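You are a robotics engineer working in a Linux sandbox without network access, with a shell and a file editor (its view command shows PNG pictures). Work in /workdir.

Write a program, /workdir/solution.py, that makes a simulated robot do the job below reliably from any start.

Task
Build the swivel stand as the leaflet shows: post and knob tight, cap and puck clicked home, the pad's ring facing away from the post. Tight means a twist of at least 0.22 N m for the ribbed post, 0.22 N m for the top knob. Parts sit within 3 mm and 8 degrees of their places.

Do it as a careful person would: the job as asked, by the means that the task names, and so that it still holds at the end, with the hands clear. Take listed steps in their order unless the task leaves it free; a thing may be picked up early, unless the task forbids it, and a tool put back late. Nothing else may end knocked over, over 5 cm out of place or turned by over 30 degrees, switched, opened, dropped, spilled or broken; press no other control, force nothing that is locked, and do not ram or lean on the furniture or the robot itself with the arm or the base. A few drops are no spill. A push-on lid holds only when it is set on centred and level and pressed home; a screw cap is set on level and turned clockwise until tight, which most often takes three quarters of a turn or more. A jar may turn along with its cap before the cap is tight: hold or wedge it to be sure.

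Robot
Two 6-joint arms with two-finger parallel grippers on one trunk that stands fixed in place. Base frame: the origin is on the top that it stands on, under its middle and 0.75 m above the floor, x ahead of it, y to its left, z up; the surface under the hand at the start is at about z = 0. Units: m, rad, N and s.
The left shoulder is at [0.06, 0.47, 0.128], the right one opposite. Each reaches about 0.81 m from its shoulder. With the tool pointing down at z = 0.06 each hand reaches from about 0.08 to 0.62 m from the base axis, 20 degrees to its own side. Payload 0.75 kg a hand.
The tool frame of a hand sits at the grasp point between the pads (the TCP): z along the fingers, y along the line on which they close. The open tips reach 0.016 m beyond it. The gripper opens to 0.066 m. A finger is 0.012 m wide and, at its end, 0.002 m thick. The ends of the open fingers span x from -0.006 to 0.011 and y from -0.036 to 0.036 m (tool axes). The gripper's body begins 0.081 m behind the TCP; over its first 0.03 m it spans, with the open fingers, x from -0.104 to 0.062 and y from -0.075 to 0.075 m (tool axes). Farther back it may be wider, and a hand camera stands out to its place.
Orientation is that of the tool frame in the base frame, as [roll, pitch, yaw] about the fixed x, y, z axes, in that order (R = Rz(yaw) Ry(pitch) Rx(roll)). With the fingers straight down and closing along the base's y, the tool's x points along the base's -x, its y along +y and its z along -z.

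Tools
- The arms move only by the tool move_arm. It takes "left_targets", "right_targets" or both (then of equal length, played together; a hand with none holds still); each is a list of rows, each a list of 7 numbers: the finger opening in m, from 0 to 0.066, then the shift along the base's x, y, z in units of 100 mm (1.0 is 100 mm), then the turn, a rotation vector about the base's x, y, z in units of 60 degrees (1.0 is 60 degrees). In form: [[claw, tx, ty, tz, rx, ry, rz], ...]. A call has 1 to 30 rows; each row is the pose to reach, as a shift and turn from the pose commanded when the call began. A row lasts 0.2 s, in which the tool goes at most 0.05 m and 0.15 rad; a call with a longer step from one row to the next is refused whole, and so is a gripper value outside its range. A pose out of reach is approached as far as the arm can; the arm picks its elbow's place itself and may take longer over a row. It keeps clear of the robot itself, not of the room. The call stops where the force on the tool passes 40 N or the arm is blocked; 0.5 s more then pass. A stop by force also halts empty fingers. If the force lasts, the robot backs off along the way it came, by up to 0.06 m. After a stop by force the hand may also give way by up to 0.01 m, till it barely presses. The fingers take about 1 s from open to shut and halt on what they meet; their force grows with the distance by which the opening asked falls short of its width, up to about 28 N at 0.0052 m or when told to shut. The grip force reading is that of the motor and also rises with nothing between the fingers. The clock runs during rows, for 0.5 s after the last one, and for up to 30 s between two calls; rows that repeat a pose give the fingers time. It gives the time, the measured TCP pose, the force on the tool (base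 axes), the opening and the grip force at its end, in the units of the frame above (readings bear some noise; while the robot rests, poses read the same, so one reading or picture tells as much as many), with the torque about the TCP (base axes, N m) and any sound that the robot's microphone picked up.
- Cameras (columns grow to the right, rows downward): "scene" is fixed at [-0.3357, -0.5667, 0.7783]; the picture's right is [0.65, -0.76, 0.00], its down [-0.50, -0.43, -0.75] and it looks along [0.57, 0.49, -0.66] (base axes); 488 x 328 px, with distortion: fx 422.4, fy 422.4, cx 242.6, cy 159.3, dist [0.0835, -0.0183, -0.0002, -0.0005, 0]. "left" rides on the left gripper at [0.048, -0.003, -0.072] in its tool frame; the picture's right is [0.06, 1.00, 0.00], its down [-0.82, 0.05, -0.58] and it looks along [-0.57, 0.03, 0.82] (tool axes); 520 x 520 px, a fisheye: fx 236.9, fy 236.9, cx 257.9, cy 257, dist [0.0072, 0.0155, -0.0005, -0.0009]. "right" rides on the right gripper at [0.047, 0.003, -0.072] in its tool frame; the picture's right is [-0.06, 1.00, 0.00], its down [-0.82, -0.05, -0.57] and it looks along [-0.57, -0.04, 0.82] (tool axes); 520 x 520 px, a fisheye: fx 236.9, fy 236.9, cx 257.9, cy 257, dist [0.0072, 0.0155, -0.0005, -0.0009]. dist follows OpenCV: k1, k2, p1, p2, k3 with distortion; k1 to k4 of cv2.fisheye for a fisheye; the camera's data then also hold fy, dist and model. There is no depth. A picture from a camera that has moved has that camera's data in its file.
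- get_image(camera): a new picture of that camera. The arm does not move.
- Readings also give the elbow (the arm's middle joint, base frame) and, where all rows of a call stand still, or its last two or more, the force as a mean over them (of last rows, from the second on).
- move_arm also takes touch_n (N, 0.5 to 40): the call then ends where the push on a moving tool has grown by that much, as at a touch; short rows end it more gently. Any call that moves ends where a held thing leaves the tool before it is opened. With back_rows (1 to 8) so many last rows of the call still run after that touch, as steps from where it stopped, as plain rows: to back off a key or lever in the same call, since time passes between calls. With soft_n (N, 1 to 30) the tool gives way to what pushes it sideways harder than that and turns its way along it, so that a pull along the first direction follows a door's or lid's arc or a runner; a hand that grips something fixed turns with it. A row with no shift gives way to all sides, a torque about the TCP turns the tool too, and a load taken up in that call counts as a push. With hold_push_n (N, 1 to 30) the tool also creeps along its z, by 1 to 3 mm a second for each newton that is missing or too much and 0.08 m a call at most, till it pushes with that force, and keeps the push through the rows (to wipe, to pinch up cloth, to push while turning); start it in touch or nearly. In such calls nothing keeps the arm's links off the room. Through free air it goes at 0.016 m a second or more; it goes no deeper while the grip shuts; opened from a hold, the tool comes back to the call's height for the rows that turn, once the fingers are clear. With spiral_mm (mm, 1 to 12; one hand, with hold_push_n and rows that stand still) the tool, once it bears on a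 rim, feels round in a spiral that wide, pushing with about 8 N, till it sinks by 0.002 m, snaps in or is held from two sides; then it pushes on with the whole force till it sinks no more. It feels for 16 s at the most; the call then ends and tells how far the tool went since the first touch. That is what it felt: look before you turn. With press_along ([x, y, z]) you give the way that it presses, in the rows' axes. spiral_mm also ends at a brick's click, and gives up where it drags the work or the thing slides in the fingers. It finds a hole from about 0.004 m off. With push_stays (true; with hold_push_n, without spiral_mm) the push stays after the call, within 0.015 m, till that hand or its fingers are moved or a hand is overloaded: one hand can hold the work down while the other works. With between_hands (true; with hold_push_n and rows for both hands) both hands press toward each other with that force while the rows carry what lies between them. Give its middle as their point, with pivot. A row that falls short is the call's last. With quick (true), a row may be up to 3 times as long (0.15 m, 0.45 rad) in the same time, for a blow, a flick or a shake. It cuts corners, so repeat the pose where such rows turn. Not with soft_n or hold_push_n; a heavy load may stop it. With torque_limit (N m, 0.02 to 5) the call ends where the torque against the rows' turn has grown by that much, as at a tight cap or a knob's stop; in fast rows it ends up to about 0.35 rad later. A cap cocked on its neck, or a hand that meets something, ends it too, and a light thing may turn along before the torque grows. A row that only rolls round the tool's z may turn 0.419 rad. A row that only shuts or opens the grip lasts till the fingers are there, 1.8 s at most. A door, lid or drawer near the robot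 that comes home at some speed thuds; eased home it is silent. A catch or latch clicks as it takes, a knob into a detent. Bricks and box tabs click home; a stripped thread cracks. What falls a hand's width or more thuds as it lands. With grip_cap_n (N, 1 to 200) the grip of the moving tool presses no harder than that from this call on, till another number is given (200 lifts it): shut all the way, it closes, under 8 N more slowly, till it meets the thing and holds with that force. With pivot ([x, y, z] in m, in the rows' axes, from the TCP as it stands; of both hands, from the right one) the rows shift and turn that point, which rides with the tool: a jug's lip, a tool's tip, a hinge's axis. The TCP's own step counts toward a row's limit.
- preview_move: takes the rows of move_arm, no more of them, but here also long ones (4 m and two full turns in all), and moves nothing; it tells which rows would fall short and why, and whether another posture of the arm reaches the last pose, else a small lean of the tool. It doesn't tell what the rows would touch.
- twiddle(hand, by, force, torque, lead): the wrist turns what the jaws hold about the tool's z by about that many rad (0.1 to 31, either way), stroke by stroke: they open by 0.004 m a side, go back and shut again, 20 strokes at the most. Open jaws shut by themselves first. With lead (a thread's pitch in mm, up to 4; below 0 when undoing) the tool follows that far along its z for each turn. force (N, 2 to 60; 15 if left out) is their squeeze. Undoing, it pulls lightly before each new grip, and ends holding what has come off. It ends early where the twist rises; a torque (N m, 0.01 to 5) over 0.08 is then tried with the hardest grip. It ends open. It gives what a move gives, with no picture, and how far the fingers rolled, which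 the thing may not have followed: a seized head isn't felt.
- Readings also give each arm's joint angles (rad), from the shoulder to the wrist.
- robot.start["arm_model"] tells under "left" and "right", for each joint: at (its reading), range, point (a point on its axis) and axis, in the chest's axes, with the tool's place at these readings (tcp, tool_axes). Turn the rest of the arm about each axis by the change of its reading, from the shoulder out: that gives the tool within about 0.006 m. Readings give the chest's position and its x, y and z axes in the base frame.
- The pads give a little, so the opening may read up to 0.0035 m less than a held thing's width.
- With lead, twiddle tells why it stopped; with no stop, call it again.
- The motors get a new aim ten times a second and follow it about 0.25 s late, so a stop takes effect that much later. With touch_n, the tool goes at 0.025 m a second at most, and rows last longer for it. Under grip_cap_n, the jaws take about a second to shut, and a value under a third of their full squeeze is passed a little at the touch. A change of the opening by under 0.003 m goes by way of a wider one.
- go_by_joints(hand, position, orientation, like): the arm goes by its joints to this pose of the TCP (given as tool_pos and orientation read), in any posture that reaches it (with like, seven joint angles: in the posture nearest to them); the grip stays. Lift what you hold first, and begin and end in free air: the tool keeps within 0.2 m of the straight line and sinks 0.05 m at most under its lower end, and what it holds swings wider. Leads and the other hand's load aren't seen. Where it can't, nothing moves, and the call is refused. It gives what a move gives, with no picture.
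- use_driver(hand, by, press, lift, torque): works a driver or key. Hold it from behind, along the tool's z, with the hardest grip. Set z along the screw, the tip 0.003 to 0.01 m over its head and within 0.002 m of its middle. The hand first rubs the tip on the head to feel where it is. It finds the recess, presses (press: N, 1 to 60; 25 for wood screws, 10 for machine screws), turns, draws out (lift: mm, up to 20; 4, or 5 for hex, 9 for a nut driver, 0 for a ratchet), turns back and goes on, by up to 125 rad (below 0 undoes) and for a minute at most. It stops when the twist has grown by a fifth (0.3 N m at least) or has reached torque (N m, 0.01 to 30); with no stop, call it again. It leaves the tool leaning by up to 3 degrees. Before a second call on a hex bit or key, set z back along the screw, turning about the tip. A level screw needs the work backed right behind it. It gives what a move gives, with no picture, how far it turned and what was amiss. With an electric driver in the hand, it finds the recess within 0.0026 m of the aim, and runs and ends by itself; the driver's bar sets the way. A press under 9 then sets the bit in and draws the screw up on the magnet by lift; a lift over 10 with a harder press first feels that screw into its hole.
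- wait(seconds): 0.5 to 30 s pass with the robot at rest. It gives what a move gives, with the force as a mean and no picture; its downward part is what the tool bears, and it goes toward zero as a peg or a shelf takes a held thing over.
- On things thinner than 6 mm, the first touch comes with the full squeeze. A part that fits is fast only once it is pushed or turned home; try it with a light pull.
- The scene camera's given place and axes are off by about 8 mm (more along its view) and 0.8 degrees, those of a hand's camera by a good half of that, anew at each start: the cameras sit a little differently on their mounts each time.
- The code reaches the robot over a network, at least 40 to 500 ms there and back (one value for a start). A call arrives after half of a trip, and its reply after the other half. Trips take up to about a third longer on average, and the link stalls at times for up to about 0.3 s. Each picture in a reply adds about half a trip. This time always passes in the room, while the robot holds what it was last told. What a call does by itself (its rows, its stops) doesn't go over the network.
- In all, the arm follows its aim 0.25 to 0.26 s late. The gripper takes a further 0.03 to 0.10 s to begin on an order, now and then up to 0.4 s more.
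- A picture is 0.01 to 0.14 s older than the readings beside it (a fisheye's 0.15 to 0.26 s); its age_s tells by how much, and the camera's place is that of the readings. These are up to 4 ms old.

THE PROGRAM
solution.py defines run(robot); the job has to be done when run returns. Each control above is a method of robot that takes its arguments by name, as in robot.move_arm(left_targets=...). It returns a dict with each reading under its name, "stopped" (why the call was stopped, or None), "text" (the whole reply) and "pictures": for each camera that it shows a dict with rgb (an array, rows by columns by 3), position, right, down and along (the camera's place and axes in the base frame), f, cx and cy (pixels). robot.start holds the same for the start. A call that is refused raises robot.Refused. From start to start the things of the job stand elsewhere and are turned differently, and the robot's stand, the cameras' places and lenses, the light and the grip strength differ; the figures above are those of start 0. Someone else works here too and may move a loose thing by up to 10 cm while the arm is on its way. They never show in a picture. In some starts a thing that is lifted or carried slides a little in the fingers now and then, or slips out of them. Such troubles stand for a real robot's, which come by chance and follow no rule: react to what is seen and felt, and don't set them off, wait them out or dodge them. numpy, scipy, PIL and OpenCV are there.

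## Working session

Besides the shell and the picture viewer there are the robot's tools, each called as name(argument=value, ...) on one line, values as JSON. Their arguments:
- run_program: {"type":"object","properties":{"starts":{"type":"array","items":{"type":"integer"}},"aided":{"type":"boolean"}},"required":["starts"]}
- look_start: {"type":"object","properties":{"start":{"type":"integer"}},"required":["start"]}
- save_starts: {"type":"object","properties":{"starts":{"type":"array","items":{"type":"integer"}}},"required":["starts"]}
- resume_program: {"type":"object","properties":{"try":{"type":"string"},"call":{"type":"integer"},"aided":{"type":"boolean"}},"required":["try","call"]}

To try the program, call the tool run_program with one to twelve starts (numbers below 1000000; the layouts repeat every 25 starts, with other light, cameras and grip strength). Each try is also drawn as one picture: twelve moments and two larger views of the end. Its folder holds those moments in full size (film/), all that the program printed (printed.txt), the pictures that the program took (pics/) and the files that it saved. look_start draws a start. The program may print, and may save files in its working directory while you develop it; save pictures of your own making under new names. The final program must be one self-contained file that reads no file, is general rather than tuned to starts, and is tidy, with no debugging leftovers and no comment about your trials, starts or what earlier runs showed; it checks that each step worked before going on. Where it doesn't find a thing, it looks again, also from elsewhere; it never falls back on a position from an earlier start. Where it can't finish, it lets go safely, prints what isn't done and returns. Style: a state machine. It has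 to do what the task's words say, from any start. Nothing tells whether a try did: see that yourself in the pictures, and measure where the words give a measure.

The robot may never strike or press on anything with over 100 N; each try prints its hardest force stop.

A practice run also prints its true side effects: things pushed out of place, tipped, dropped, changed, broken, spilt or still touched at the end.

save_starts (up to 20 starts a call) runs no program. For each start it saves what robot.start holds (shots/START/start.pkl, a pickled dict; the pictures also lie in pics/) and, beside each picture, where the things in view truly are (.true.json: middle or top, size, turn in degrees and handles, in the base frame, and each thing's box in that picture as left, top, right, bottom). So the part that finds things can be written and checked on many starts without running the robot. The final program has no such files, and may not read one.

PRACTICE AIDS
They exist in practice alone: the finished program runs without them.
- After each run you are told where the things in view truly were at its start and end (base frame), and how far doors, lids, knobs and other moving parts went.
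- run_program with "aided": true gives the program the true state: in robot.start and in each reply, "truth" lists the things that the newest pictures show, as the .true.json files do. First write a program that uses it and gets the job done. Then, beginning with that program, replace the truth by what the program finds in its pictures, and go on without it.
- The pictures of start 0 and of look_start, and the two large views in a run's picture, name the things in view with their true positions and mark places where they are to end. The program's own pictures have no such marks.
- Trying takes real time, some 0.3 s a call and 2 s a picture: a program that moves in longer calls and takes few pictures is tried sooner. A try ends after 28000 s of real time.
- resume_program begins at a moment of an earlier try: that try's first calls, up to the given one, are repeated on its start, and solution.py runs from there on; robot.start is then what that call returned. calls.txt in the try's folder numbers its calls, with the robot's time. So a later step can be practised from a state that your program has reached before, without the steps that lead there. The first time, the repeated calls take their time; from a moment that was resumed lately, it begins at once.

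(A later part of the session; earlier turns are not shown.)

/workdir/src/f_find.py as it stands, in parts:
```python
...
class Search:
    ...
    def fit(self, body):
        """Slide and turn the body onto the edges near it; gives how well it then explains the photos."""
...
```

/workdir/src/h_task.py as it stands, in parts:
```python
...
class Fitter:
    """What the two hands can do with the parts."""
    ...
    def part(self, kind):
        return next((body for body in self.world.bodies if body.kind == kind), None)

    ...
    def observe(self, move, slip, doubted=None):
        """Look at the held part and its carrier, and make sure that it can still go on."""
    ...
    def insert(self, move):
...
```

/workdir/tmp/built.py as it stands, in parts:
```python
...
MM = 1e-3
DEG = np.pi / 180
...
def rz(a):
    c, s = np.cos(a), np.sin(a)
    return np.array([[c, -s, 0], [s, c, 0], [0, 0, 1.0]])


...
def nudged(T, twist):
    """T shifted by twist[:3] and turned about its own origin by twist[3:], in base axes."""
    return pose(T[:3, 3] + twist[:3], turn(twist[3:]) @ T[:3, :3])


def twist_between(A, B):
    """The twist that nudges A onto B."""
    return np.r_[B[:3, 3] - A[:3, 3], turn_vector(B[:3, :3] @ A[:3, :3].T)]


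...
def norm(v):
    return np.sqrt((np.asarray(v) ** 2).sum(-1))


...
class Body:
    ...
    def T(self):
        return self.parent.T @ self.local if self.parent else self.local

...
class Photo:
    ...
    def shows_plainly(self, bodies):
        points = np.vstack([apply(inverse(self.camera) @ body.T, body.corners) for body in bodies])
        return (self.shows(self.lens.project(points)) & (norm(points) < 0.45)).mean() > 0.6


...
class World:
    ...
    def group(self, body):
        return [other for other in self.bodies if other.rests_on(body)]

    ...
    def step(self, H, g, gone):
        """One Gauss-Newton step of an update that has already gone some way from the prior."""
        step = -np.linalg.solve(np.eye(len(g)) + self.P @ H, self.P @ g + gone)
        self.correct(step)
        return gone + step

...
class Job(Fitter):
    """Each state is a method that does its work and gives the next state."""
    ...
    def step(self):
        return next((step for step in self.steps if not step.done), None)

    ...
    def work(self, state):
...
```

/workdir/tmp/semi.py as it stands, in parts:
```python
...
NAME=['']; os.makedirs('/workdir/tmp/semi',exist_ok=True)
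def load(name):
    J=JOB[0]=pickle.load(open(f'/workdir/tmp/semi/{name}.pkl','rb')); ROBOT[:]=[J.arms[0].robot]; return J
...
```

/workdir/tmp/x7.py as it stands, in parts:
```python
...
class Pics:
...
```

View /workdir/tmp/a.png

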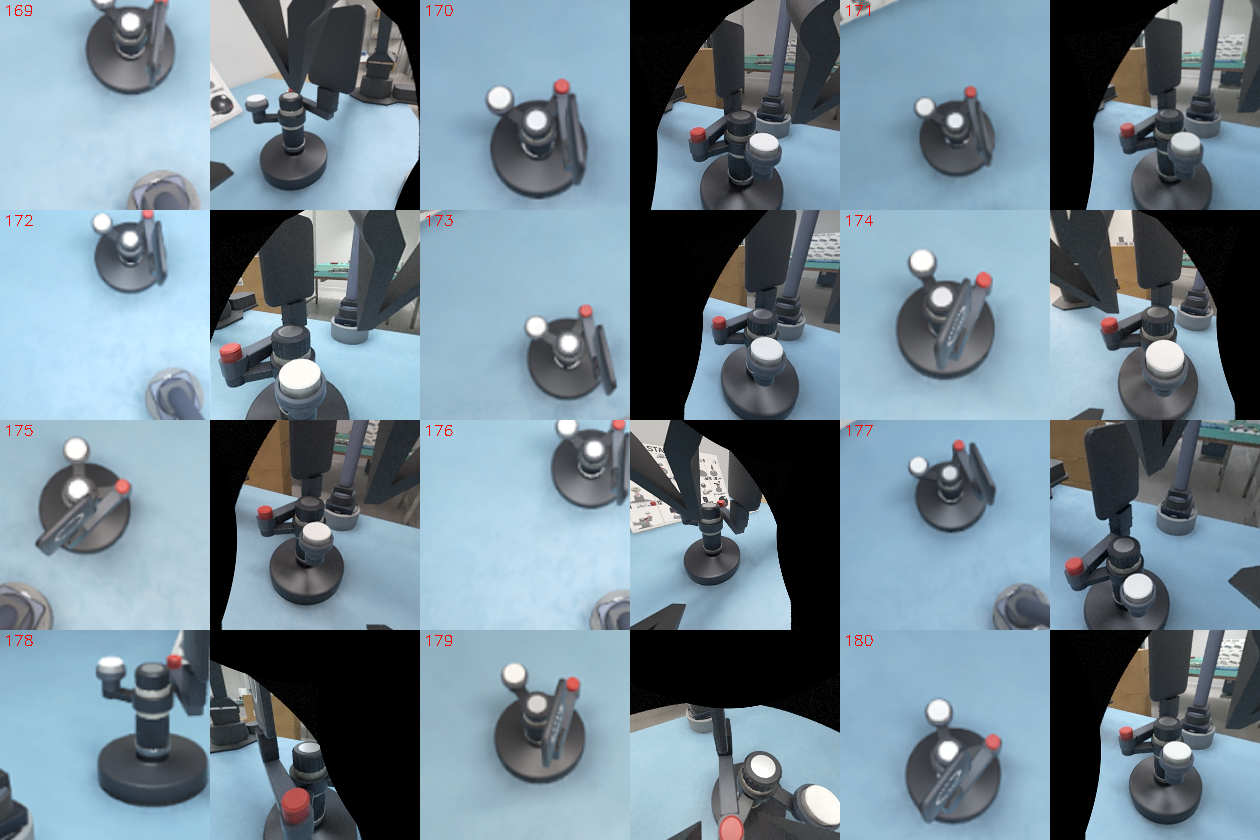

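```bash
cd /workdir; cat src/c_vision.py | sed -n 150,299p; cat src/f_find.py
```

```text
        """How surely (0 to 1) each pixel shows something other than the bare table."""
        red, _, blue = cv2.split(self.colour)
        bare = ((red < 1.2 * blue) & (red > 0.7 * blue) & (blue > 0.6) & (self.free > 0)).astype(np.float32)
        weight = cv2.blur(bare, (61, 61))
        red, blue = (c * (weight + 0.02) / (cv2.blur(c * bare, (61, 61)) + 0.02) for c in (red, blue))
        return np.clip(np.maximum((red / (blue + 0.01) - 1.1) / 0.13, (0.56 - blue) / 0.14), 0, 1)

    def blank_out(self, points):
        """Leave out what a convex thing with these points covers."""
        sights = unit(apply(inverse(self.camera), points))
        pixels = self.lens.project(sights[sights[:, 2] > 0.1]).round().astype(np.int32)
        if len(pixels) > 2:
            outline = [cv2.convexHull(pixels)]
            cv2.polylines(cv2.fillPoly(self.free, outline, 0), outline, True, 0, 3)

    def shows(self, pixels):
        return sample(self.free, pixels, cv2.INTER_NEAREST) > 0

    def shows_plainly(self, bodies):
        points = np.vstack([apply(inverse(self.camera) @ body.T, body.corners) for body in bodies])
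        return (self.shows(self.lens.project(points)) & (norm(points) < 0.45)).mean() > 0.6


def cast(bodies, origin, rays):
    """Depth, paint and solid number of what each ray meets first among the bodies."""
    depth, paint, number = np.full(len(rays), np.inf), np.zeros(len(rays), int), np.zeros(len(rays), int)
    for k, (body, solid) in enumerate(((b, s) for b in bodies for s in b.solids), 1):
        T = body.T @ solid.frame
        middle = T[:3, 3] + T[:3, 2] * (solid.low + solid.high) / 2 - origin
        bound = solid.half @ solid.half + (solid.high - solid.low) ** 2 / 4
        near = np.flatnonzero((rays @ middle) ** 2 > middle @ middle - bound)
        if len(near):
            d, p = solid.cast((origin - T[:3, 3]) @ T[:3, :3], rays[near] @ T[:3, :3])
            if abs(body.T[2, 2]) < 0.6:
                p = 2 * solid.paint + 1 - p  # A body that lies has its sides lit and its ends in the shade.
            first = d < depth[near]
            depth[near[first]], paint[near[first]], number[near[first]] = d[first], p[first], k
    return depth, paint, number


@dataclass
class Edges:
    """Points of a body's outline, each with the plane through the camera in which it was seen."""
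    points: np.ndarray
    planes: np.ndarray
    weights: np.ndarray
    expected: float
    codes: np.ndarray = None  # DEV

    def errors(self, camera, T):
        """In pixels."""
        return (unit(apply(inverse(camera) @ T, self.points)) * self.planes).sum(1)

    def matched(self, camera, T, within):
        """The weight of the points within so many pixels; close up, where bevels show, more is allowed."""
        nearness = np.maximum(1, 0.15 / norm(apply(inverse(camera) @ T, self.points)))
        return self.weights @ (abs(self.errors(camera, T)) < within * nearness)

    def normal_equations(self, camera, T, scale):
        """Robust least squares for a twist of the body; scale is the error (pixels) still trusted."""
        levers = self.points @ T[:3, :3].T
        sights = levers + T[:3, 3] - camera[:3, 3]
        pull = self.planes @ camera[:3, :3].T / norm(sights)[:, None]
        errors = (sights * pull).sum(1)
        J = np.hstack([pull, cross(levers, pull)])
        weighted = J.T * (self.weights / (1 + (errors / scale) ** 2) ** 2 / max(scale, 0.8) ** 2)
        return weighted @ J, weighted @ errors

    def bias(self, camera, T, focal):
        """Covariance of the error in the pose that blur and glare cause, however many points there are."""
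        points = apply(T, self.points)
        sight, radius = points.mean(0) - camera[:3, 3], norm(points - points.mean(0)).mean() + MM
        pixel = norm(sight) / focal
        C = np.diag(np.repeat([0.2 * pixel, 0.3 * pixel / radius], 3) ** 2)
        C[:3, :3] += np.outer(sight, sight) * (0.4 * pixel / radius) ** 2
        return C


def agreement(views, bodies, within=1.0, least=10.0):
    """The share of the bodies' outline that was seen where it is expected; nan if too little is in view.
    Views are the edges found in each of some photos."""
    matched = [sum(edges[body].matched(photo.camera, body.T, within) for body in bodies)
               for photo, edges in views.items()]
    expected = np.array([sum(edges[body].expected for body in bodies) for edges in views.values()])
    if expected.sum() < least:
        return np.nan
    return np.sqrt(expected) @ (matched / np.maximum(expected, 6.0)) / (np.sqrt(expected).sum() + 1e-9)


def find_edges(photo, wanted, bodies, reach):
    """Look for the outlines of the wanted bodies up to reach pixels from where they are expected."""
    camera = photo.camera
    eye, lens, rows = camera[:3, 3], photo.lens, []
    codes = []  # DEV
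    for k, body in enumerate(wanted):
        seen_from = inverse(camera) @ body.T
        for solid in body.solids:
            local_eye = apply(inverse(body.T @ solid.frame), eye)
            for shape in filter(None, (solid, solid.hole)):
                marks = shape.marks(local_eye, 3.5 * norm(local_eye - UP * solid.high) / lens.f)
                places, tangents = shape.points(marks)
                rows.append(np.c_[places, apply(seen_from, places), tangents @ seen_from[:3, :3].T,
                                  np.full(len(marks), k)])
                codes.append(np.c_[marks, np.full((len(marks), 2), [body.solids.index(solid), shape is not solid])])  # DEV
    rows = np.vstack(rows)
    codes = np.vstack(codes)[photo.shows(lens.project(rows[:, 3:6]))]  # DEV
    rows = rows[photo.shows(lens.project(rows[:, 3:6]))]
    pixels = lens.project(rows[:, 3:6])
    along = unit(lens.project(rows[:, 3:6] + 1e-4 * rows[:, 6:9]) - pixels)
    across = along[:, ::-1] * [1, -1]

    flanks = lens.rays(np.vstack([pixels - 0.7 * across, pixels + 0.7 * across])) @ camera[:3, :3].T
    depth, paint, number = (a.reshape(2, -1) for a in cast(bodies, eye, flanks))
    distance = norm(rows[:, 3:6])
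    keep = (paint[0] != paint[1]) & (depth.min(0) > distance * 0.96 - 2 * MM) & (depth.min(0) < distance + 4 * MM)
    keep |= (number[0] != number[1]) & (abs(depth.min(0) - distance) < 2 * MM) & (depth.max(0) > distance + 1.5 * MM)
    shade = np.where(depth[0] < depth[1], -0.1, 0.1)[keep, None]
    rows, pixels, along, across, paint = rows[keep], pixels[keep], along[keep], across[keep], paint[:, keep]
    codes = codes[keep]  # DEV
    contrast = np.where((paint[0] == paint[1])[:, None], shade, COLOURS[paint[1]] - COLOURS[paint[0]])
    worth = np.clip(norm(contrast) / 0.8, 0.25, 1) * np.where(paint.sum(0) == STEEL_SIDE + TABLE, 0.3, 1)

    offsets = np.arange(-reach - 1, reach + 1.01, 0.5)
    track = pixels[:, None] + offsets[:, None] * across[:, None]
    profile = sum(sample(photo.colour, track + d * along[:, None], cv2.INTER_CUBIC) for d in (-1, 0, 1)) / 3
    slope = profile[:, 2:] - profile[:, :-2]
    strength = norm(slope)
    # A shadow may turn the contrast round within one paint, and leave only the hue to tell a thing from the table.
    either_way = 0.7 * np.equal(*(paint + 1) // 2)[:, None]
    hue = (np.sign(paint[1]) - np.sign(paint[0]))[:, None] * (slope @ (0.7, 0, -0.7))
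    as_expected = np.maximum((slope * unit(contrast)[:, None]).sum(2), hue)
    right_way = np.clip(2.5 * as_expected / (strength + 1e-9), either_way, 1)
    before, at, after = strength[:, :-2], strength[:, 1:-1], strength[:, 2:]
    merit = (np.sqrt(at) * right_way[:, 1:-1] * np.exp(-0.7 * (offsets[2:-2] / reach) ** 2)
             * ((at >= before) & (at > after) & (at > 0.012) & photo.shows(track[:, 2:-2])))
    best = np.arange(len(rows)), merit.argmax(1)
    bend = np.minimum(before[best] - 2 * at[best] + after[best], -1e-9)
    offset = offsets[2:-2][best[1]] + np.clip(0.25 * (before[best] - after[best]) / bend, -0.5, 0.5)
    found = pixels + offset[:, None] * across
    planes = cross(lens.rays(found - along / 2), lens.rays(found + along / 2))
    planes /= (planes * lens.rays(found + across)).sum(1)[:, None]
    weights = worth * np.minimum(1, at[best] / (0.06 * worth + 0.01)) * (merit[best] > 0)

    edges = {}
    for k, body in enumerate(wanted):
        own = rows[:, 9] == k
        hit = own & (weights > 0)
        edges[body] = Edges(rows[hit, :3], planes[hit], weights[hit], worth[own].sum())
        edges[body].codes = codes[hit]  # DEV
    return edges


# ---------------------------------------------------------------- finding parts on the table

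CELL = 2 * MM
# The turns (degrees) at which a kind's footprint is sought, and further ones that give the same footprint.
FOOTPRINT_TURNS = {"collar": range(0, 360, 10), "link": range(0, 180, 6), "socket": range(0, 180, 30),
                   "holder": range(0, 180, 6), "leaflet": range(-20, 21, 2)}
ALIASES = {"plate": range(0, 90, 15), "stand": range(0, 360, 15), "link": (0, 180), "holder": (0, 180),
           "socket": (0, 45, 90, 135)}
WHITE_TO_TABLE = 1.25
TALL = ("cradle", "socket", "post")


def hidden_by(bodies, photo):
    """Which pixels of the photo the bodies cover."""
    camera, size = photo.camera, photo.free.shape[0]
    pixels = np.indices((size // 2, size // 2))[::-1].reshape(2, -1).T * 2 + 0.5
    depth = cast(bodies, camera[:3, 3], photo.lens.rays(pixels) @ camera[:3, :3].T)[0]
    covered = np.isfinite(depth).astype(np.uint8).reshape(size // 2, -1)
    return cv2.dilate(cv2.resize(covered, (size, size), interpolation=cv2.INTER_NEAREST), np.ones((5, 5), np.uint8))


def attitudes(body):
    """The turns that a body may have besides the one that its footprint tells."""
    aliases = ALIASES.get("stand" if len(body.solids) > len(SHAPES[body.kind]) else body.kind, (0,))
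    rests = [(0, 0)] + (TOPPLED.get(body.kind, []) if body.dropped else [])
    return [rz(yaw * DEG) @ ry(tilt * DEG) @ rz(spin * DEG) for tilt, spin in rests
            for yaw in (range(0, 360, 30) if tilt % 180 else aliases)]


def footprint(solids, T):
    """A template that rewards clutter under the thing and bare table round it."""
    half = int(abs(apply(T, corners(solids))[:, :2]).max() / CELL) + 6
    grid = (np.indices((2 * half + 1,) * 2).reshape(2, -1).T - half) * CELL
    depth = cast([Body("", solids, T)], 20 * UP, unit(np.c_[grid, np.full(len(grid), -20.0)]))[0]
    inside = np.isfinite(depth).reshape(2 * half + 1, -1).astype(np.float32)
    near, far = (cv2.dilate(inside, cv2.getStructuringElement(cv2.MORPH_ELLIPSE, (n, n))) for n in (3, 11))
    return (inside / inside.sum() - (far - near) / (far - near).sum()) / 2


def dimmest(body, bodies, photos):
    """The least brightness in the photos of a disc's top, against that of the table round it."""
    ring, ratios = np.array([rz(a * DEG)[:, 0] for a in range(0, 360, 15)]), [1.0]
    top, beside = apply(body.T, (6 * ring + 12 * UP) * MM), apply(body.T, 32 * MM * ring)
    for photo in photos:
        eye, levels = photo.camera[:3, 3], []
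        for points in (top, beside):
            pixels = photo.lens.project(apply(inverse(photo.camera), points))
            plain = (photo.shows(pixels) & (cast(bodies, eye, unit(points - eye))[0] > norm(points - eye) - 0.01)
                     & ((sample(photo.clutter, pixels) > 0.5) == (points is top)))
            levels += [np.median(sample(photo.colour, pixels)[plain, 2])] if plain.mean() > 0.5 else []
        if len(levels) == 2 and unit(eye - body.T[:3, 3])[2] > 0.3:
            ratios.append(levels[0] / levels[1] / WHITE_TO_TABLE)
    return min(ratios)


def ring_is_in_front(pad, photos):
    """Whether the pad's ring is on the face where it is taken to be; near and square views count most."""
    middle, circle = 76 * MM * UP, np.array([ry(a * DEG)[:, 0] for a in range(0, 360, 15)])
    spots, votes = middle + np.arange(8, 32)[:, None, None] * MM * circle, 0
    for photo in photos:
        eye = apply(inverse(pad.T), photo.camera[:3, 3]) - middle
        pixels = photo.lens.project(apply(inverse(photo.camera) @ pad.T, spots))
        levels = sample(photo.colour, pixels)[..., 0]
        ring_shows = np.median(levels.max(0)) > 1.4 * np.median(levels)
        weight = (eye[1] / (eye @ eye)) ** 2 * photo.shows(pixels).mean() ** 8
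        votes += weight if ring_shows == (eye[1] < 0) else -weight
    return votes > 0


def hole_is_below(body, photos):
    """Whether the part's underside is the end that it is taken to be; near and square views count most."""
    spots, votes = np.mgrid[-6:6.1:0.5, -6:6.1:0.5, :1].T[0] * MM, 0
    for photo in photos:
        eye = apply(inverse(body.T), photo.camera[:3, 3])
        end = body.corners[:, 2].max() if eye[2] > 0 else 0
        pixels = photo.lens.project(apply(inverse(photo.camera) @ body.T, spots + end * UP))
        levels = sample(photo.colour, pixels).sum(2)
        width = 0.5 * (levels.min(1) < 0.55 * np.percentile(levels, 80)).sum()
        weight = (eye[2] / (eye @ eye)) ** 2 * photo.shows(pixels).all()
        note("      hole", "top" if end else "foot", width, weight)  # DEV
        votes += weight if (width > HOLE_WIDTHS[body.kind]) == (eye[2] < 0) else -weight
    return votes >= 0


class Search:
    """Looks for parts in what some photos show besides the bodies already known."""

    def __init__(self, known, photos):
        self.known, self.photos = known, photos
        self.trials = []  # DEV
        self.cameras = {photo: photo.camera for photo in photos}
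        self.open = {photo: photo.free & ~hidden_by(known, photo) for photo in photos}
        self.low, self.high = self.occupancy(5 * MM), self.occupancy(18 * MM)

    def occupancy(self, height):
        """A plan of the table at that height: 1 for clutter, -1 for none and 0 where no photo tells."""
        xs, ys = map(np.arange, TABLE_LOW, TABLE_HIGH, (CELL, CELL))
        grid = np.stack(np.meshgrid(xs, ys, [height], indexing="ij"), -1)[:, :, 0]
        total = weights = 0
        for photo, camera in self.cameras.items():
            points = apply(inverse(camera), grid)
            pixels = photo.lens.project(points)
            steepness = np.minimum(camera[2, 3] / norm(points), 0.85)
            weight = sample(self.open[photo], pixels, cv2.INTER_NEAREST) * steepness ** 4
            total, weights = total + weight * sample(photo.clutter, pixels), weights + weight
        sure = np.clip((total / (weights + 1e-9) - 0.55) / 0.25, -1, 1)
        return (sure * np.minimum(1, weights / 0.08) * on_free_table(grid)).astype(np.float32)

    def guesses(self, body, count):
        """The places and turns at which the clutter looks most like the body's footprint."""
        kind, solids = body.kind, body.solids
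        plan, yaws = self.high if kind in TALL else self.low, np.array(FOOTPRINT_TURNS.get(kind, (0,))) * DEG
        matches = np.array([cv2.filter2D(plan, -1, footprint(solids, on_table(solids, rz(yaw))),
                                         borderType=cv2.BORDER_CONSTANT) for yaw in yaws])
        best = matches.max(0)
        for _ in range(count):
            row, column = np.unravel_index(best.argmax(), best.shape)
            if best[row, column] < 0.35:
                return
            yield np.r_[TABLE_LOW + CELL * np.array([row, column]), 0], yaws[matches[:, row, column].argmax()]
            cv2.circle(best, (int(column), int(row)), 10, 0, -1)

    def best_photos(self, body, count=4):
        spots = body.T[:3, 3] + [[0, 0, 0.01], [0.012, 0, 0], [-0.006, 0.01, 0], [-0.006, -0.01, 0]]

        def merit(photo):
            sight = apply(inverse(self.cameras[photo]), spots)
            return sample(self.open[photo], photo.lens.project(sight), cv2.INTER_NEAREST).mean() ** 2 / norm(sight[0])
        return [photo for photo in sorted(self.photos, key=merit, reverse=True)[:count] if merit(photo) > 0]

    def fit(self, body):
        """Slide and turn the body onto the edges near it; gives how well it then explains the photos."""
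        photos, prior = self.best_photos(body), np.diag(spread(6, 15) ** 2)
        bodies = [body] + [other for other in self.known if norm(other.T[:2, 3] - body.T[:2, 3]) < 0.25]
        for reach in (12, 6, 3, 2) if body.dropped else (6, 3, 2):
            views = {photo: find_edges(photo, [body], bodies, reach) for photo in photos}
            for _ in range(3):
                terms = [edges[body].normal_equations(self.cameras[photo], body.T, reach / 2)
                         for photo, edges in views.items()]
                H, g = sum((t[0] for t in terms), np.zeros((6, 6))), sum((t[1] for t in terms), np.zeros(6))
                body.local = nudged(body.local, -np.linalg.solve(np.eye(6) + prior @ H, prior @ g))
        outline = np.mean([agreement({photo: views[photo]}, [body], 1.5, 0) for photo in photos] or 0)
        paint = np.mean([self.likeness(body, photo) for photo in photos] or 0)
        body.detail = outline, paint  # DEV
        return (outline + paint) / 2

    def likeness(self, body, photo):
        """How well (0 to 1) the colours on and round the body suit its paints."""
        camera = self.cameras[photo]
        outline = photo.lens.project(apply(inverse(camera) @ body.T, body.corners))
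        low, high = (np.clip(a, 0, len(photo.free) - 1).astype(int) for a in (outline.min(0) - 7, outline.max(0) + 7))
        window = np.s_[low[1]:high[1] + 1, low[0]:high[0] + 1]
        pixels = np.mgrid[window][::-1].transpose(1, 2, 0)
        rays = photo.lens.rays(pixels.reshape(-1, 2)) @ camera[:3, :3].T
        paint = cast([body], camera[:3, 3], rays)[1].reshape(pixels.shape[:2])
        red, green, blue = cv2.split(photo.colour[window])
        clutter, usable = photo.clutter[window], self.open[photo][window] > 0
        near, far = (cv2.dilate((paint > 0).astype(np.uint8), np.ones((n, n), np.uint8)) > 0 for n in (3, 11))
        dark, reddish = np.clip((0.95 - red) / 0.2, 0, 1), np.clip(red / (green + 0.01) - 1.8, 0, 1)
        bright = np.clip((red - 0.6) / 0.3, 0, 1) * clutter * (1 - reddish)
        white = np.exp(-0.5 * ((blue - 1.13) / 0.14) ** 2)
        looks = {DARK: dark, DARK_SIDE: dark, WHITE: bright * (0.4 + 0.6 * white), STEEL: bright * (1 - 0.3 * white),
                 RED: reddish, CREAM: bright, CREAM_SIDE: bright}
        suits = np.select([paint == kind for kind in looks], list(looks.values()), -1)
        on, beside = usable & (suits >= 0), usable & far & ~near
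        return suits[on].sum() / (on.sum() + 1) * (1 - clutter[beside].sum() / (beside.sum() + 1))

    def best_fit(self, body, place, yaw):
        """The score and pose of the body's best attitude about a place. Between attitudes that look alike, the
        way up that it last had decides. A dropped body is tried again where the best one has got to."""
        fits = []
        for _ in range(1 + body.dropped):
            for R in attitudes(body):
                trial = replace(body, local=shifted(on_table(body.solids, rz(yaw) @ R), place))
                fits.append((self.fit(trial) + 0.005 * trial.T[:3, 2] @ body.T[:3, 2], trial.T))
                self.trials.append((fits[-1][0], trial))  # DEV
            score, T = max(fits, key=lambda fit: fit[0])
            place = place_of(body.solids, T)
        return score, T

    def find(self, wanted):
        """A match for as many of the wanted bodies as can be made out."""
        spots, fits = [], {}
        for kind, sought in {body.kind: body for body in wanted}.items():
            for place, yaw in self.guesses(sought, len(wanted) + 3):
                score, T = self.best_fit(sought, place, yaw)
                spot = next((k for k, p in enumerate(spots) if norm(p - T[:2, 3]) < 0.02), len(spots))
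                spots[spot:spot + 1] = spots[spot:spot + 1] or [T[:2, 3]]
                if score > fits.get((kind, spot), NO_MATCH)[0]:
                    fits[kind, spot] = score, T
        scores = np.array([[fits.get((body.kind, k), (0,))[0] for k in range(len(spots))] for body in wanted])
        self.fits = fits  # DEV
        note("   search", [(wanted[i].kind, round(float(scores[i, k]), 2)) for i, k in zip(*linear_sum_assignment(-scores))])  # DEV
        return {i: fits[wanted[i].kind, k] for i, k in zip(*linear_sum_assignment(-scores)) if scores[i, k] > 0}
```

```bash
cd /workdir; export OPENBLAS_NUM_THREADS=1; timeout 550 python tmp/semi.py 179_223_plan 262 2>&1 | cut -c1-200 | tail -60; cat tmp/x7.py
```

```text
[226] pick cover left lean 20.0 width 0.04 off [ 0.  0.  0. -0.  0. -0.]
[233]    in hand 0.918 [0.4  0.06 0.56 1.29 4.29 0.84]
[233]    watch [-157.72 -118.6    71.82] [ 1.58  0.04  2.23 -0.98  0.71  1.65]
[237]       look 0.76 0.331 [-1.98  4.13 60.45] err [nan nan nan] tilt 1.4/None
[245]       look 0.769 0.325 [-0.37  0.85 61.15] err [nan nan nan] tilt 0.3/None
[245]    peck [ 0.13 -0.16 56.5 ] [-0.25  0.48 51.  ] entry 55.0 F [0, 0, 0]
[250]       look 0.752 0.314 [ 0.19  0.67 51.52] err [nan nan nan] tilt 0.9/None
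[254]       look 0.802 0.336 [ 0.24 -0.93 34.08] err [nan nan nan] tilt 1.0/None
[254]    peck [ 0.13 -0.25 25.5 ] [-0.42  0.67 20.  ] entry 24.0 F [0, 0, 0]
[260]       refit cover 0.332 0.71 [  -9.13   -2.32   -7.91   60.94 -362.     34.2 ]
[260]       look 0.862 0.473 [ 6.41 -3.37 28.61] err [nan nan nan] tilt 20.9/None
[260] SETBACK the cover has shifted in the fingers
import sys; sys.path.insert(0,'/workdir')
from dev import *
import dev,json
dev.checkpoint=lambda *a: None
class Pics:
    Refused=KeyError
    def __init__(s,d):
        s.start=pickle.load(open(f'shots/{d.split("start")[1]}/start.pkl','rb')); s.n=0; s.truth=None
        s.F=sorted((int(os.path.basename(f).split('_')[0]),f) for f in glob.glob(f'runs/{d}/pics/*.png'))[3:]
        s.given={h:inverse(readpose(s.start,h))@campose(s.start['pictures'][h]) for h in HANDS}
    def go(s,J,n=None):
        s.n,s.f=next(x for x in s.F if x[0]>(s.n if n is None else n-1)); a=J.arms['right' in s.f]
        a.q=joints_for(a.hand,campose(json.load(open(s.f[:-3]+'json')))@inverse(s.given[a.hand])); a.T=a.true_pose(a.q); return a
    def get_image(s,camera): return {'pictures':{camera:{'rgb':cv2.imread(s.f)[...,::-1].copy()}}}
def survey(d):
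    R=Pics(d); J=Job(R); J.travel=lambda *a: R.go(J); J.park=lambda a: setattr(a,'T',hand_pose(a.hand,*PARK)); J.survey(); del J.travel,J.park
    return J,R
if __name__=='__main__':
    J,R=survey(sys.argv[1])
    for b in J.world.bodies: print(b.kind,b.missed,(b.T[:2,3]*1e3).round(),round(yaw_of(b.T)/DEG),end='; ')
    b=J.part('link'); print(bool(J.plan_move(b,[b.T])))
```

```bash
cd /workdir; sleep 200; tail -n 2 tmp/s178.txt | cut -c1-200; tail -n 2 tmp/s166.txt | cut -c1-200; grep -c . tmp/s178.txt tmp/s166.txt; grep -h "DESYNC\|SETBACK" tmp/s178.txt tmp/s166.txt | head; ls tmp/semi | tr '\n' ' '; cat dev.py | head -80
```

```text
DESYNC skipped [762]
[763]    search [('plate', 0.6), ('collar', 0.0), ('glide', 0.0), ('puck', 0.0)]
                                                    ~~~~^^^^^^^^^^^^^^^^^^^^^^^^^^^^^^^^^^^^^^^^^^^^^^^^
StopIteration
tmp/s178.txt:166
tmp/s166.txt:260
DESYNC skipped [447]
DESYNC skipped [450]
DESYNC skipped [455]
DESYNC skipped [459]
DESYNC skipped [465]
[475] SETBACK the collar is not seen in the fingers
DESYNC skipped [481, 484]
DESYNC skipped [488]
[510] SETBACK the collar has shifted in the fingers
DESYNC skipped [520, 523]
166_1044_plan.pkl 166_119_plan.pkl 166_130_fit.pkl 166_153_plan.pkl 166_163_fit.pkl 166_187_plan.pkl 166_197_fit.pkl 166_222_plan.pkl 166_233_fit.pkl 166_273_plan.pkl 166_282_fit.pkl 166_310_plan.pkl 166_320_fit.pkl 166_441_plan.pkl 166_450_fit.pkl 166_45_plan.pkl 166_486_plan.pkl 166_496_fit.pkl 166_527_plan.pkl 166_536_fit.pkl 166_567_plan.pkl 166_577_fit.pkl 166_66_plan.pkl 166_800_plan.pkl 166_809_fit.pkl 166_853_plan.pkl 166_85_plan.pkl 166_869_plan.pkl 166_95_fit.pkl 166_961_plan.pkl 166_971_plan.pkl 178_100_plan.pkl 178_111_fit.pkl 178_137_plan.pkl 178_147_fit.pkl 178_185_plan.pkl 178_196_fit.pkl 178_216_plan.pkl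 178_226_fit.pkl 178_259_plan.pkl 178_269_fit.pkl 178_298_plan.pkl 178_307_fit.pkl 178_434_plan.pkl 178_443_fit.pkl 178_45_plan.pkl 178_471_plan.pkl 178_487_fit.pkl 178_524_fit.pkl 178_538_fit.pkl 178_551_plan.pkl 178_573_plan.pkl 178_67_plan.pkl 178_79_fit.pkl 179_119_plan.pkl 179_128_fit.pkl 179_147_plan.pkl 179_156_fit.pkl 179_190_plan.pkl 179_199_fit.pkl 179_223_plan.pkl 179_233_fit.pkl 179_265_fit.pkl 179_274_plan.pkl 179_282_fit.pkl 179_45_plan.pkl 179_66_plan.pkl 179_86_plan.pkl 179_95_fit.pkl import glob,pickle,sys,time
for f in sorted(glob.glob('/workdir/src/*.py')): exec(compile(open(f).read(),f,'exec'))
np.set_printoptions(precision=2,suppress=True,linewidth=200)
def readpose(r,h): return pose(r[h+'_tool_pos'],Rotation.from_euler('xyz',r[h+'_orientation']).as_matrix())
def campose(p): 
    U,_,V=np.linalg.svd(np.stack([p['right'],p['down'],p['along']],1)); return pose(p['position'],U@V)
def sheet(ims,cols,path='/workdir/tmp/a.png'):
    ims=list(ims)
    while len(ims)%cols: ims.append(np.zeros_like(ims[0]))
    cv2.imwrite(path,np.vstack([np.hstack(ims[i:i+cols]) for i in range(0,len(ims),cols)]))
def overlay(rgb,lens,cam,E,k=2,gamma=0.6):
    im=cv2.resize((255*(rgb[...,::-1]/255.)**gamma).astype(np.uint8),None,fx=k,fy=k,interpolation=cv2.INTER_CUBIC)
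    for b,e in E.items():
        u=lens.project(apply(inverse(cam)@b.T,e.points)); r=e.errors(cam,b.T)
        for (x,y),v in zip((u+.5)*k-.5,r): cv2.circle(im,(int(x*16),int(y*16)),16,(0,255,0) if abs(v)<.6 else (0,255,255) if abs(v)<1.2 else (0,0,255),-1,cv2.LINE_AA,4)
    return im
def crop_overlay(rgb,lens,cam,E,b,n=400,pad=12):
    u=lens.project(apply(inverse(cam)@b.T,E[b].points)) if len(E[b].points) else lens.project(apply(inverse(cam)@b.T,np.zeros((1,3))))
    c=(u.max(0)+u.min(0))/2; h=(u.max(0)-u.min(0)).max()/2+pad; k=n/2/h
    M=np.array([[k,0,n/2-k*c[0]],[0,k,n/2-k*c[1]]])
    im=cv2.warpAffine((255*(rgb[...,::-1]/255.)**.6).astype(np.uint8),M,(n,n),flags=cv2.INTER_CUBIC)
    for bb,e in E.items():
        u=lens.project(apply(inverse(cam)@bb.T,e.points)); r=e.errors(cam,bb.T)
        for (x,y),v in zip(u*k+M[:,2],r): cv2.circle(im,(int(x*16),int(y*16)),18,(0,255,0) if abs(v)<.6 else (0,255,255) if abs(v)<1.2 else (0,0,255),-1,cv2.LINE_AA,4)
    return im[::-1,::-1].copy()
MOVES=[]
def trace_move(arm,start,goal,heading,run,free):
    MOVES.append(dict(h=arm.hand,start=start,goal=goal,heading=heading,run=run,free=free,q=arm.q,aim=arm.aim.copy(),bias=arm.bias.copy(),slack=arm.slack.copy(),F=np.r_[arm.reply[arm.hand+'_force'],arm.reply[arm.hand+'_torque']],t=arm.reply['clock']))
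class Rec:
    "records every call, so that a try can be replayed offline"
    def __init__(s,robot,n=0):
        s.r=robot; s.start=robot.start; s.Refused=robot.Refused; s.n=n; s.f=open('rec.pkl','wb'); s.truth=robot.start.get('truth'); s.dump('start',{},robot.start)
    def dump(s,name,kw,r):
        r=dict(r); r['pictures']={c:{**p,'rgb':cv2.imencode('.png',p['rgb'])[1]} for c,p in (r.get('pictures') or {}).items()}
        pickle.dump((s.n,name,kw,r),s.f); s.f.flush()
    def __getattr__(s,name):
        if name.startswith('_') or name in('r',): raise AttributeError(name)
        def call(**kw):
            r=getattr(s.r,name)(**kw); s.n+=1; s.dump(name,kw,r)
            if r.get('truth'): s.truth=r['truth']
            for line in r['text'].split('\n'):
                if name!='get_image' and not re.match(r'(clock|left_|right_|chest|stops so far|(left|right) joints allow)',line): note('      TEXT',line[:200])
            return r
        return call
    def __getstate__(s): return {'n':s.n}
    def __setstate__(s,d): s.__dict__.update(d)
def load_rec(d):
    f=open(d+'/rec.pkl','rb'); out=[]
    while True:
        try: out.append(pickle.load(f))
        except Exception: return out
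def decoded(r):
    r=dict(r); r['pictures']={c:{**p,'rgb':cv2.imdecode(p['rgb'],1)} for c,p in r['pictures'].items()}; return r
class Replay:
    Refused=KeyError
    def __init__(s,d,n=None):
        s.L=load_rec(d); s.start=decoded(s.L[0][3]); s.n0=s.L[0][0]; s.n=s.n0 if n is None else n
    def __getattr__(s,name):
        if name.startswith('_') or name=='L': raise AttributeError(name)
        def call(**kw):
            s.n+=1; n,nm,k,r=s.L[s.n-s.n0]; assert nm==name,(n,nm,name); return decoded(r)
        return call
def trace_photo(*a): pass
NAMES={'round base plate':'plate','steel slug':'slug','base cover':'cover','silver trim ring':'trim','white glide ring':'glide','two armed collar':'collar','pinned link':'link','pad socket':'socket','ring marked pad':'pad','watch cradle':'cradle','ribbed post':'post','top knob':'knob','red pin cap':'cap','white watch puck':'puck'}
def truth_bodies(T):
    B=[]
    for t in T:
        if t['name'] not in NAMES: continue
        k=NAMES[t['name']]; R=rz(t['yaw']*DEG); B.append(Body(k,SHAPES[k],pose(np.r_[t['centre'][:2],t['foot_top_z'][0]]+R[:,0]*{'collar':-0.0155,'link':0.0445}.get(k,0),R)))
    return B
def survey_of(d,n=16):
    R=Replay(d); A={h:Arm(R,h) for h in HANDS}; P=[]
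    for k,name,kw,r in R.L:
        if name=='get_image' and len(P)<n: R.n=k-1; P.append(A[kw['camera']].photograph())
    import json
    return World(list(A.values())),P,truth_bodies(json.load(open(f'/workdir/shots/{int(d.split("start")[-1])%25}/pics/000_scene.true.json'))['things'])
import os,re
LOG=None
def note(*a):
    global LOG
```

save_starts(starts=[170,171,173,174,176,177,180])

```text
shots/170: start.pkl, pics/000_scene.true.json, pics/000_right.true.json, pics/000_left.true.json
shots/171: start.pkl, pics/000_scene.true.json, pics/000_right.true.json, pics/000_left.true.json
shots/173: start.pkl, pics/000_scene.true.json, pics/000_right.true.json, pics/000_left.true.json
shots/174: start.pkl, pics/000_scene.true.json, pics/000_right.true.json, pics/000_left.true.json
shots/176: start.pkl, pics/000_scene.true.json, pics/000_right.true.json, pics/000_left.true.json
shots/177: start.pkl, pics/000_scene.true.json, pics/000_right.true.json, pics/000_left.true.json
shots/180: start.pkl, pics/000_scene.true.json, pics/000_right.true.json, pics/000_left.true.json
```

```bash
cd /workdir; pkill -f semi.py; grep -n "DESYNC\|SETBACK\|pick" tmp/s166.txt | cut -c1-120 | head -30; for d in runs/035_start*; do echo $d $(ls $d/pics/*.png | wc -l); done
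```

```text
6:[49] pick glide right lean 0.0 width 0.038 off [ 0. -0.  0.  0.  0. -0.]
9:[70] pick plate left lean 0.0 width 0.021 off [-0. -0. -0.  0. -0. -0.]
12:[88] pick slug left lean 0.0 width 0.027 off [ 0. -0.  0.  0.  0.  0.]
21:[123] pick slug left lean 0.0 width 0.027 off [-0.  0. -0. -0. -0. -0.]
31:[157] pick slug left lean 20.0 width 0.027 off [ 0. -0.  0.  0.  0.  0.]
40:[191] pick slug left lean 20.0 width 0.027 off [ 0. -0.  0.  0. -0. -0.]
50:[226] pick cover left lean 0.0 width 0.04 off [-0.  0. -0. -0. -0.  0.]
64:[277] pick trim left lean 0.0 width 0.041 off [-0. -0. -0.  0. -0.  0.]
76:[314] pick post left lean 0.025 width 0.038 off [ 0.   -0.1  -0.    0.44  0.01 -0.31]
97:[445] pick glide right lean 0.0 width 0.038 off [ 0.11  1.03  0.   -0.    0.   -4.  ]
111:[489] pick collar right lean 0.0 width 0.047 off [ 0. -0.  0.  0.  0. -0.]
123:[530] pick glide right lean 0.0 width 0.038 off [ 0. -0.  0.  0.  0. -0.]
135:[570] pick knob right lean 0.0 width 0.037 off [ 0.  0.  0. -0.  0. -0.]
165:[803] pick cradle right lean 10.0 width 0.035 off [ 0.  0.  0. -0.  0.  0.]
178:[843] SETBACK the cradle does not sit right
179:DESYNC skipped [847]
180:[854] SETBACK the cradle is not where it was
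181:DESYNC skipped [857, 862, 866]
183:DESYNC skipped [870]
185:DESYNC skipped [875]
187:DESYNC skipped [879]
190:DESYNC skipped [890]
197:DESYNC skipped [905]
202:DESYNC skipped [932]
204:DESYNC skipped [937, 943, 948]
206:DESYNC skipped [952]
208:DESYNC skipped [960]
211:[967] SETBACK the cradle is not where it was
215:DESYNC skipped [981]
217:DESYNC skipped [985]
runs/035_start169 274
runs/035_start170 259
runs/035_start171 257
runs/035_start172 261
runs/035_start173 267
runs/035_start174 293
runs/035_start175 278
runs/035_start176 277
runs/035_start177 293
runs/035_start178 263
runs/035_start179 357
runs/035_start180 265
```

```bash
cd /workdir; export OPENBLAS_NUM_THREADS=1; cat > tmp/semi2.py <<'E'
"semi-replay that logs the plate's agreement at every look"
import sys; sys.path.insert(0,'/workdir/tmp')
import semi
from semi import *
def tp(views,seen):
    J=JOB[0]; p=J.part('plate')
    if p is None or p not in seen or J.overview: return
    g=J.world.group(p)
    print('PL',ROBOT[0].n,J.step and J.step.kind,'held' if p.parent else 'free',len(views),int(any(ph.shows_plainly(g) for ph in views)),round(float(seen[p]),2),round(float(sum(e[b].expected for e in views.values() for b in g))))
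dev.trace_photo=tp
LAST[0]=int(sys.argv[2]); FIRST[0]=0
if 'start' in sys.argv[1]: R=Pics(sys.argv[1]); ROBOT[:]=[R]; J=JOB[0]=Job(R); state=J.survey; NAME[0]=sys.argv[1][-3:]; dev.checkpoint=ck
else: J=load(sys.argv[1]); state=getattr(J,sys.argv[1].split('_')[-1])
old=Job.recover; N=[0]
def rec(J):
    N[0]+=1
    if N[0]>int(os.environ.get('NS',1)): raise End
    return old(J)
Job.recover=rec
try: J.work(state)
except (End,StopIteration): pass
E
(for s in 170 173 176 180; do timeout 500 python tmp/semi2.py 035_start$s 3000 > tmp/p$s.txt 2>&1; done) &
(python tmp/semi2.py 179_199_fit 262 > tmp/p179.txt 2>&1; for s in 171 174 177; do timeout 500 python tmp/semi2.py 035_start$s 3000 > tmp/p$s.txt 2>&1; done) &
wait; grep PL tmp/p179.txt; for s in 170 171 173 174 176 177 180; do echo $s $(grep PL tmp/p$s.txt | tail -n 1) $(grep -m1 "DESYNC\|SETBACK" tmp/p$s.txt); done
```

```text
PL 204 slug free 2 1 0.85 493
PL 209 slug free 2 1 0.87 504
PL 217 slug free 2 1 0.85 520
PL 223 slug free 2 1 0.88 566
PL 226 cover free 1 0 nan 0
PL 233 cover free 1 0 nan 0
PL 237 cover free 2 1 0.33 336
PL 245 cover free 2 1 0.32 342
PL 250 cover free 2 1 0.31 312
PL 254 cover free 2 1 0.34 226
PL 260 cover free 2 1 0.47 121
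170 PL 170 slug free 2 1 0.62 321 [143] SETBACK the slug has shifted in the fingers
171 PL 987 pad free 2 1 0.85 943
173 PL 245 slug free 1 0 nan 0 DESYNC skipped [49, 57, 60, 66]
174 PL 170 slug free 2 1 0.84 405 [124] SETBACK the slug is not where it was
176 PL 217 slug free 1 1 0.67 278 DESYNC skipped [67, 77, 79, 85, 88, 94, 98]
177 PL 319 cover free 2 1 0.31 476 DESYNC skipped [150, 152, 158, 161]
180 PL 463 trim free 2 1 0.83 279 DESYNC skipped [330, 332, 337, 339, 345, 348]
```

```bash
cd /workdir; export OPENBLAS_NUM_THREADS=1; python - <<'E'
import re,collections
for s in (170,171,174,177,180):
    D=collections.OrderedDict()
    for l in open(f'tmp/p{s}.txt'):
        if 'DESYNC' in l or 'SETBACK' in l: break
        if l.startswith('PL'):
            _,n,k,h,nv,pl,a,e=l.split()
            if a!='nan' and h=='free': D.setdefault((k,pl),[]).append((float(a),int(e),int(n)))
    print(s,[(k,pl,min(v)) for (k,pl),v in D.items()])
E
ls tmp/semi | grep ^171 | tr '\n' ' '
```

```text
170 [('slug', '1', (0.78, 387, 138)), ('slug', '0', (0.89, 77, 77))]
171 [('slug', '1', (0.79, 555, 112)), ('slug', '0', (0.84, 69, 83)), ('cover', '1', (0.79, 165, 208)), ('trim', '1', (0.77, 439, 254)), ('post', '1', (0.77, 452, 294)), ('glide', '1', (0.8, 560, 525)), ('glide', '0', (0.78, 27, 418)), ('collar', '0', (0.83, 22, 447)), ('collar', '1', (0.8, 406, 474)), ('knob', '0', (0.76, 81, 541)), ('knob', '1', (0.74, 790, 713)), ('cradle', '1', (0.82, 667, 761)), ('link', '1', (0.78, 874, 843)), ('puck', '0', (0.72, 47, 851)), ('puck', '1', (0.82, 712, 855)), ('cap', '0', (0.9, 44, 878)), ('cap', '1', (0.85, 769, 889)), ('socket', '1', (0.85, 1003, 927)), ('pad', '1', (0.83, 773, 972))]
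174 [('slug', '0', (0.79, 69, 82)), ('slug', '1', (0.83, 187, 97))]
177 [('slug', '1', (0.82, 199, 132)), ('slug', '0', (0.89, 162, 95))]
180 [('slug', '1', (0.82, 175, 50)), ('slug', '0', (0.83, 126, 71)), ('cover', '1', (0.77, 157, 276)), ('trim', '0', (0.82, 62, 285)), ('trim', '1', (0.82, 267, 320))]
171_112_plan.pkl 171_125_fit.pkl 171_143_plan.pkl 171_152_fit.pkl 171_177_plan.pkl 171_186_fit.pkl 171_214_plan.pkl 171_224_fit.pkl 171_254_plan.pkl 171_264_fit.pkl 171_385_plan.pkl 171_405_plan.pkl 171_418_fit.pkl 171_444_plan.pkl 171_455_fit.pkl 171_45_plan.pkl 171_481_plan.pkl 171_491_fit.pkl 171_532_plan.pkl 171_541_fit.pkl 171_55_fit.pkl 171_746_plan.pkl 171_756_fit.pkl 171_789_plan.pkl 171_79_plan.pkl 171_806_plan.pkl 171_815_fit.pkl 171_843_plan.pkl 171_851_fit.pkl 171_875_plan.pkl 171_885_fit.pkl 171_89_fit.pkl 171_904_plan.pkl 171_918_fit.pkl 171_942_plan.pkl 171_951_fit.pkl 171_987_plan.pkl 
```

```bash
cd /workdir; export OPENBLAS_NUM_THREADS=1; cat > tmp/disp.py <<'E'
"displace the believed plate before the first observe"
import sys; sys.path.insert(0,'/workdir/tmp')
import semi,copy
from semi import *
FIRST[0]=10**9
old=Fitter.observe
def stop(J,move,slip,doubted=None): raise End
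rng=np.random.default_rng(int(os.environ.get('SEED',0)))
for name in sys.argv[1:]:
    J=load(name); Fitter.observe=stop
    try: J.fit()
    except End: pass
    Fitter.observe=old; blob=pickle.dumps(J); out=[]
    for d in (0,12,20,30,45,70,100):
        J=JOB[0]=pickle.loads(blob); ROBOT[:]=[J.arms[0].robot]; p=J.part('plate')
        p.local=nudged(p.local,np.r_[rz(rng.uniform(0,6.3))[:,0]*d*MM,0,0,(d>0)*rng.uniform(-1,1)*float(os.environ.get('YAW',0))*DEG])
        S=[]; dev.trace_photo=lambda v,s: S.append(round(float(s.get(p,-1)),2))
        try: J.observe(J.move,2.5,doubted=J.move.body); r='ok'
        except Setback as e: r='SB'+('h' if 'fingers' in str(e) else '')
        if d==0: T0=p.T.copy(); b0=J.move.body.T.copy()
        e=twist_between(T0,p.T)
        out.append(f"{d}:{r}{'M' if p.missed else ''}{S} e{norm(e[:3])*1e3:.0f}/{e[5]/DEG:.0f} h{norm((J.move.body.T-b0)[:3,3])*1e3:.1f}")
    print(name,J.move.step.kind,' | '.join(out),flush=True)
E
python tmp/disp.py 171_89_fit 171_186_fit 171_224_fit 171_264_fit 171_418_fit 171_455_fit 171_491_fit > tmp/d1.txt 2>&1 &
python tmp/disp.py 171_541_fit 171_756_fit 171_815_fit 171_851_fit 171_885_fit 171_918_fit 171_951_fit > tmp/d2.txt 2>&1; wait; cat tmp/d1.txt tmp/d2.txt
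```

```text
171_89_fit slug 0:ok[0.83] e0/0 h0.0 | 12:ok[0.83] e0/-0 h0.1 | 20:SB[0.25] e20/0 h0.1 | 30:SB[0.26] e30/0 h0.3 | 45:ok[0.23, 0.84] e0/-0 h0.5 | 70:ok[0.22, 0.83] e0/-0 h0.3 | 100:ok[0.16, 0.83] e0/-0 h0.3
171_186_fit cover 0:ok[0.84] e0/0 h0.0 | 12:ok[0.84] e0/-0 h0.0 | 20:ok[0.85] e0/-0 h0.2 | 30:ok[0.23, 0.83] e0/90 h0.0 | 45:ok[0.25, 0.83] e0/-90 h0.1 | 70:ok[0.21, 0.82] e0/-90 h0.1 | 100:ok[0.17, 0.84] e0/-0 h0.1
171_224_fit trim 0:ok[0.86] e0/0 h0.0 | 12:ok[0.86] e0/-3 h0.0 | 20:ok[0.87] e0/-0 h0.1 | 30:ok[0.19, 0.85] e0/78 h0.2 | 45:ok[0.2, 0.85] e0/78 h0.1 | 70:ok[0.14, 0.86] e0/-12 h0.6 | 100:ok[0.18, 0.89] e0/-96 h0.3
171_264_fit post 0:ok[0.85] e0/0 h0.0 | 12:ok[0.85] e0/0 h0.1 | 20:ok[0.19, 0.85] e0/-10 h0.1 | 30:ok[0.18, 0.84] e0/-10 h0.1 | 45:ok[0.16, 0.85] e0/-10 h0.1 | 70:ok[0.16, 0.84] e0/-10 h0.1 | 100:ok[0.17, 0.84] e0/-10 h0.1
171_418_fit glide 0:ok[0.86] e0/0 h0.0 | 12:ok[0.85] e0/1 h0.1 | 20:ok[0.86] e0/-3 h0.1 | 30:ok[0.18, 0.86] e0/-53 h0.1 | 45:ok[0.19, 0.86] e0/-33 h0.1 | 70:ok[0.16, 0.87] e0/-34 h0.0 | 100:ok[0.15, 0.86] e0/-34 h0.1
171_455_fit collar 0:ok[0.86] e0/0 h0.0 | 12:ok[0.86] e0/3 h0.0 | 20:ok[0.18, 0.86] e0/3 h0.1 | 30:ok[0.18, 0.86] e0/3 h0.1 | 45:ok[0.13, 0.86] e0/3 h0.1 | 70:ok[0.15, 0.87] e0/3 h0.1 | 100:ok[0.13, 0.87] e0/16 h0.1
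171_491_fit glide 0:ok[0.83] e0/0 h0.0 | 12:ok[0.84] e0/-0 h0.0 | 20:ok[0.83] e0/0 h0.1 | 30:ok[0.2, 0.84] e0/-0 h0.1 | 45:ok[0.16, 0.84] e0/-0 h0.1 | 70:ok[0.15, 0.84] e0/-0 h0.1 | 100:ok[0.16, 0.84] e0/-0 h0.1
171_541_fit knob 0:ok[0.85] e0/0 h0.0 | 12:ok[0.85] e0/-0 h0.2 | 20:ok[0.19, 0.85] e0/-0 h0.1 | 30:ok[0.18, 0.85] e0/-0 h0.1 | 45:ok[0.18, 0.85] e0/-0 h0.1 | 70:ok[0.15, 0.85] e0/-0 h0.1 | 100:ok[0.13, 0.85] e0/-0 h0.1
171_756_fit cradle 0:ok[0.82] e0/0 h0.0 | 12:ok[0.81] e0/0 h0.1 | 20:ok[0.22, 0.81] e0/0 h0.2 | 30:ok[0.21, 0.82] e0/0 h0.1 | 45:ok[0.2, 0.82] e0/0 h0.1 | 70:ok[0.18, 0.81] e0/0 h0.2 | 100:ok[0.17, 0.81] e0/0 h0.1
171_815_fit link 0:ok[0.82] e0/0 h0.0 | 12:ok[0.82] e0/0 h0.0 | 20:ok[0.83] e0/2 h0.0 | 30:ok[0.24, 0.82] e0/0 h0.2 | 45:ok[0.22, 0.82] e0/0 h0.2 | 70:ok[0.17, 0.82] e0/0 h0.1 | 100:ok[0.21, 0.82] e0/0 h0.0
171_851_fit puck 0:ok[0.82] e0/0 h0.0 | 12:ok[0.82] e0/0 h0.3 | 20:ok[0.24, 0.82] e0/0 h0.1 | 30:ok[0.21, 0.82] e0/0 h0.2 | 45:ok[0.23, 0.82] e0/0 h0.4 | 70:ok[0.19, 0.82] e0/0 h0.2 | 100:ok[0.13, 0.82] e0/0 h0.2
171_885_fit cap 0:ok[0.85] e0/0 h0.0 | 12:ok[0.85] e0/-0 h1.5 | 20:ok[0.23, 0.85] e0/0 h0.9 | 30:SBh[0.19, 0.85] e0/0 h1.3 | 45:ok[0.21, 0.85] e0/0 h0.2 | 70:ok[0.19, 0.85] e0/0 h0.1 | 100:ok[0.18, 0.85] e0/0 h0.2
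171_918_fit socket 0:ok[0.86] e0/0 h0.0 | 12:ok[0.85] e0/-0 h0.1 | 20:ok[0.2, 0.85] e0/-0 h0.0 | 30:ok[0.18, 0.85] e0/-0 h0.1 | 45:ok[0.17, 0.85] e0/-0 h0.1 | 70:ok[0.17, 0.86] e0/-0 h0.1 | 100:ok[0.16, 0.85] e0/-0 h0.1
171_951_fit pad 0:ok[0.85] e0/0 h0.0 | 12:ok[0.85] e0/0 h0.1 | 20:ok[0.85] e0/0 h0.1 | 30:ok[0.2, 0.85] e0/0 h0.1 | 45:ok[0.21, 0.85] e0/0 h0.1 | 70:ok[0.19, 0.85] e0/0 h0.1 | 100:ok[0.17, 0.85] e0/0 h0.1
```

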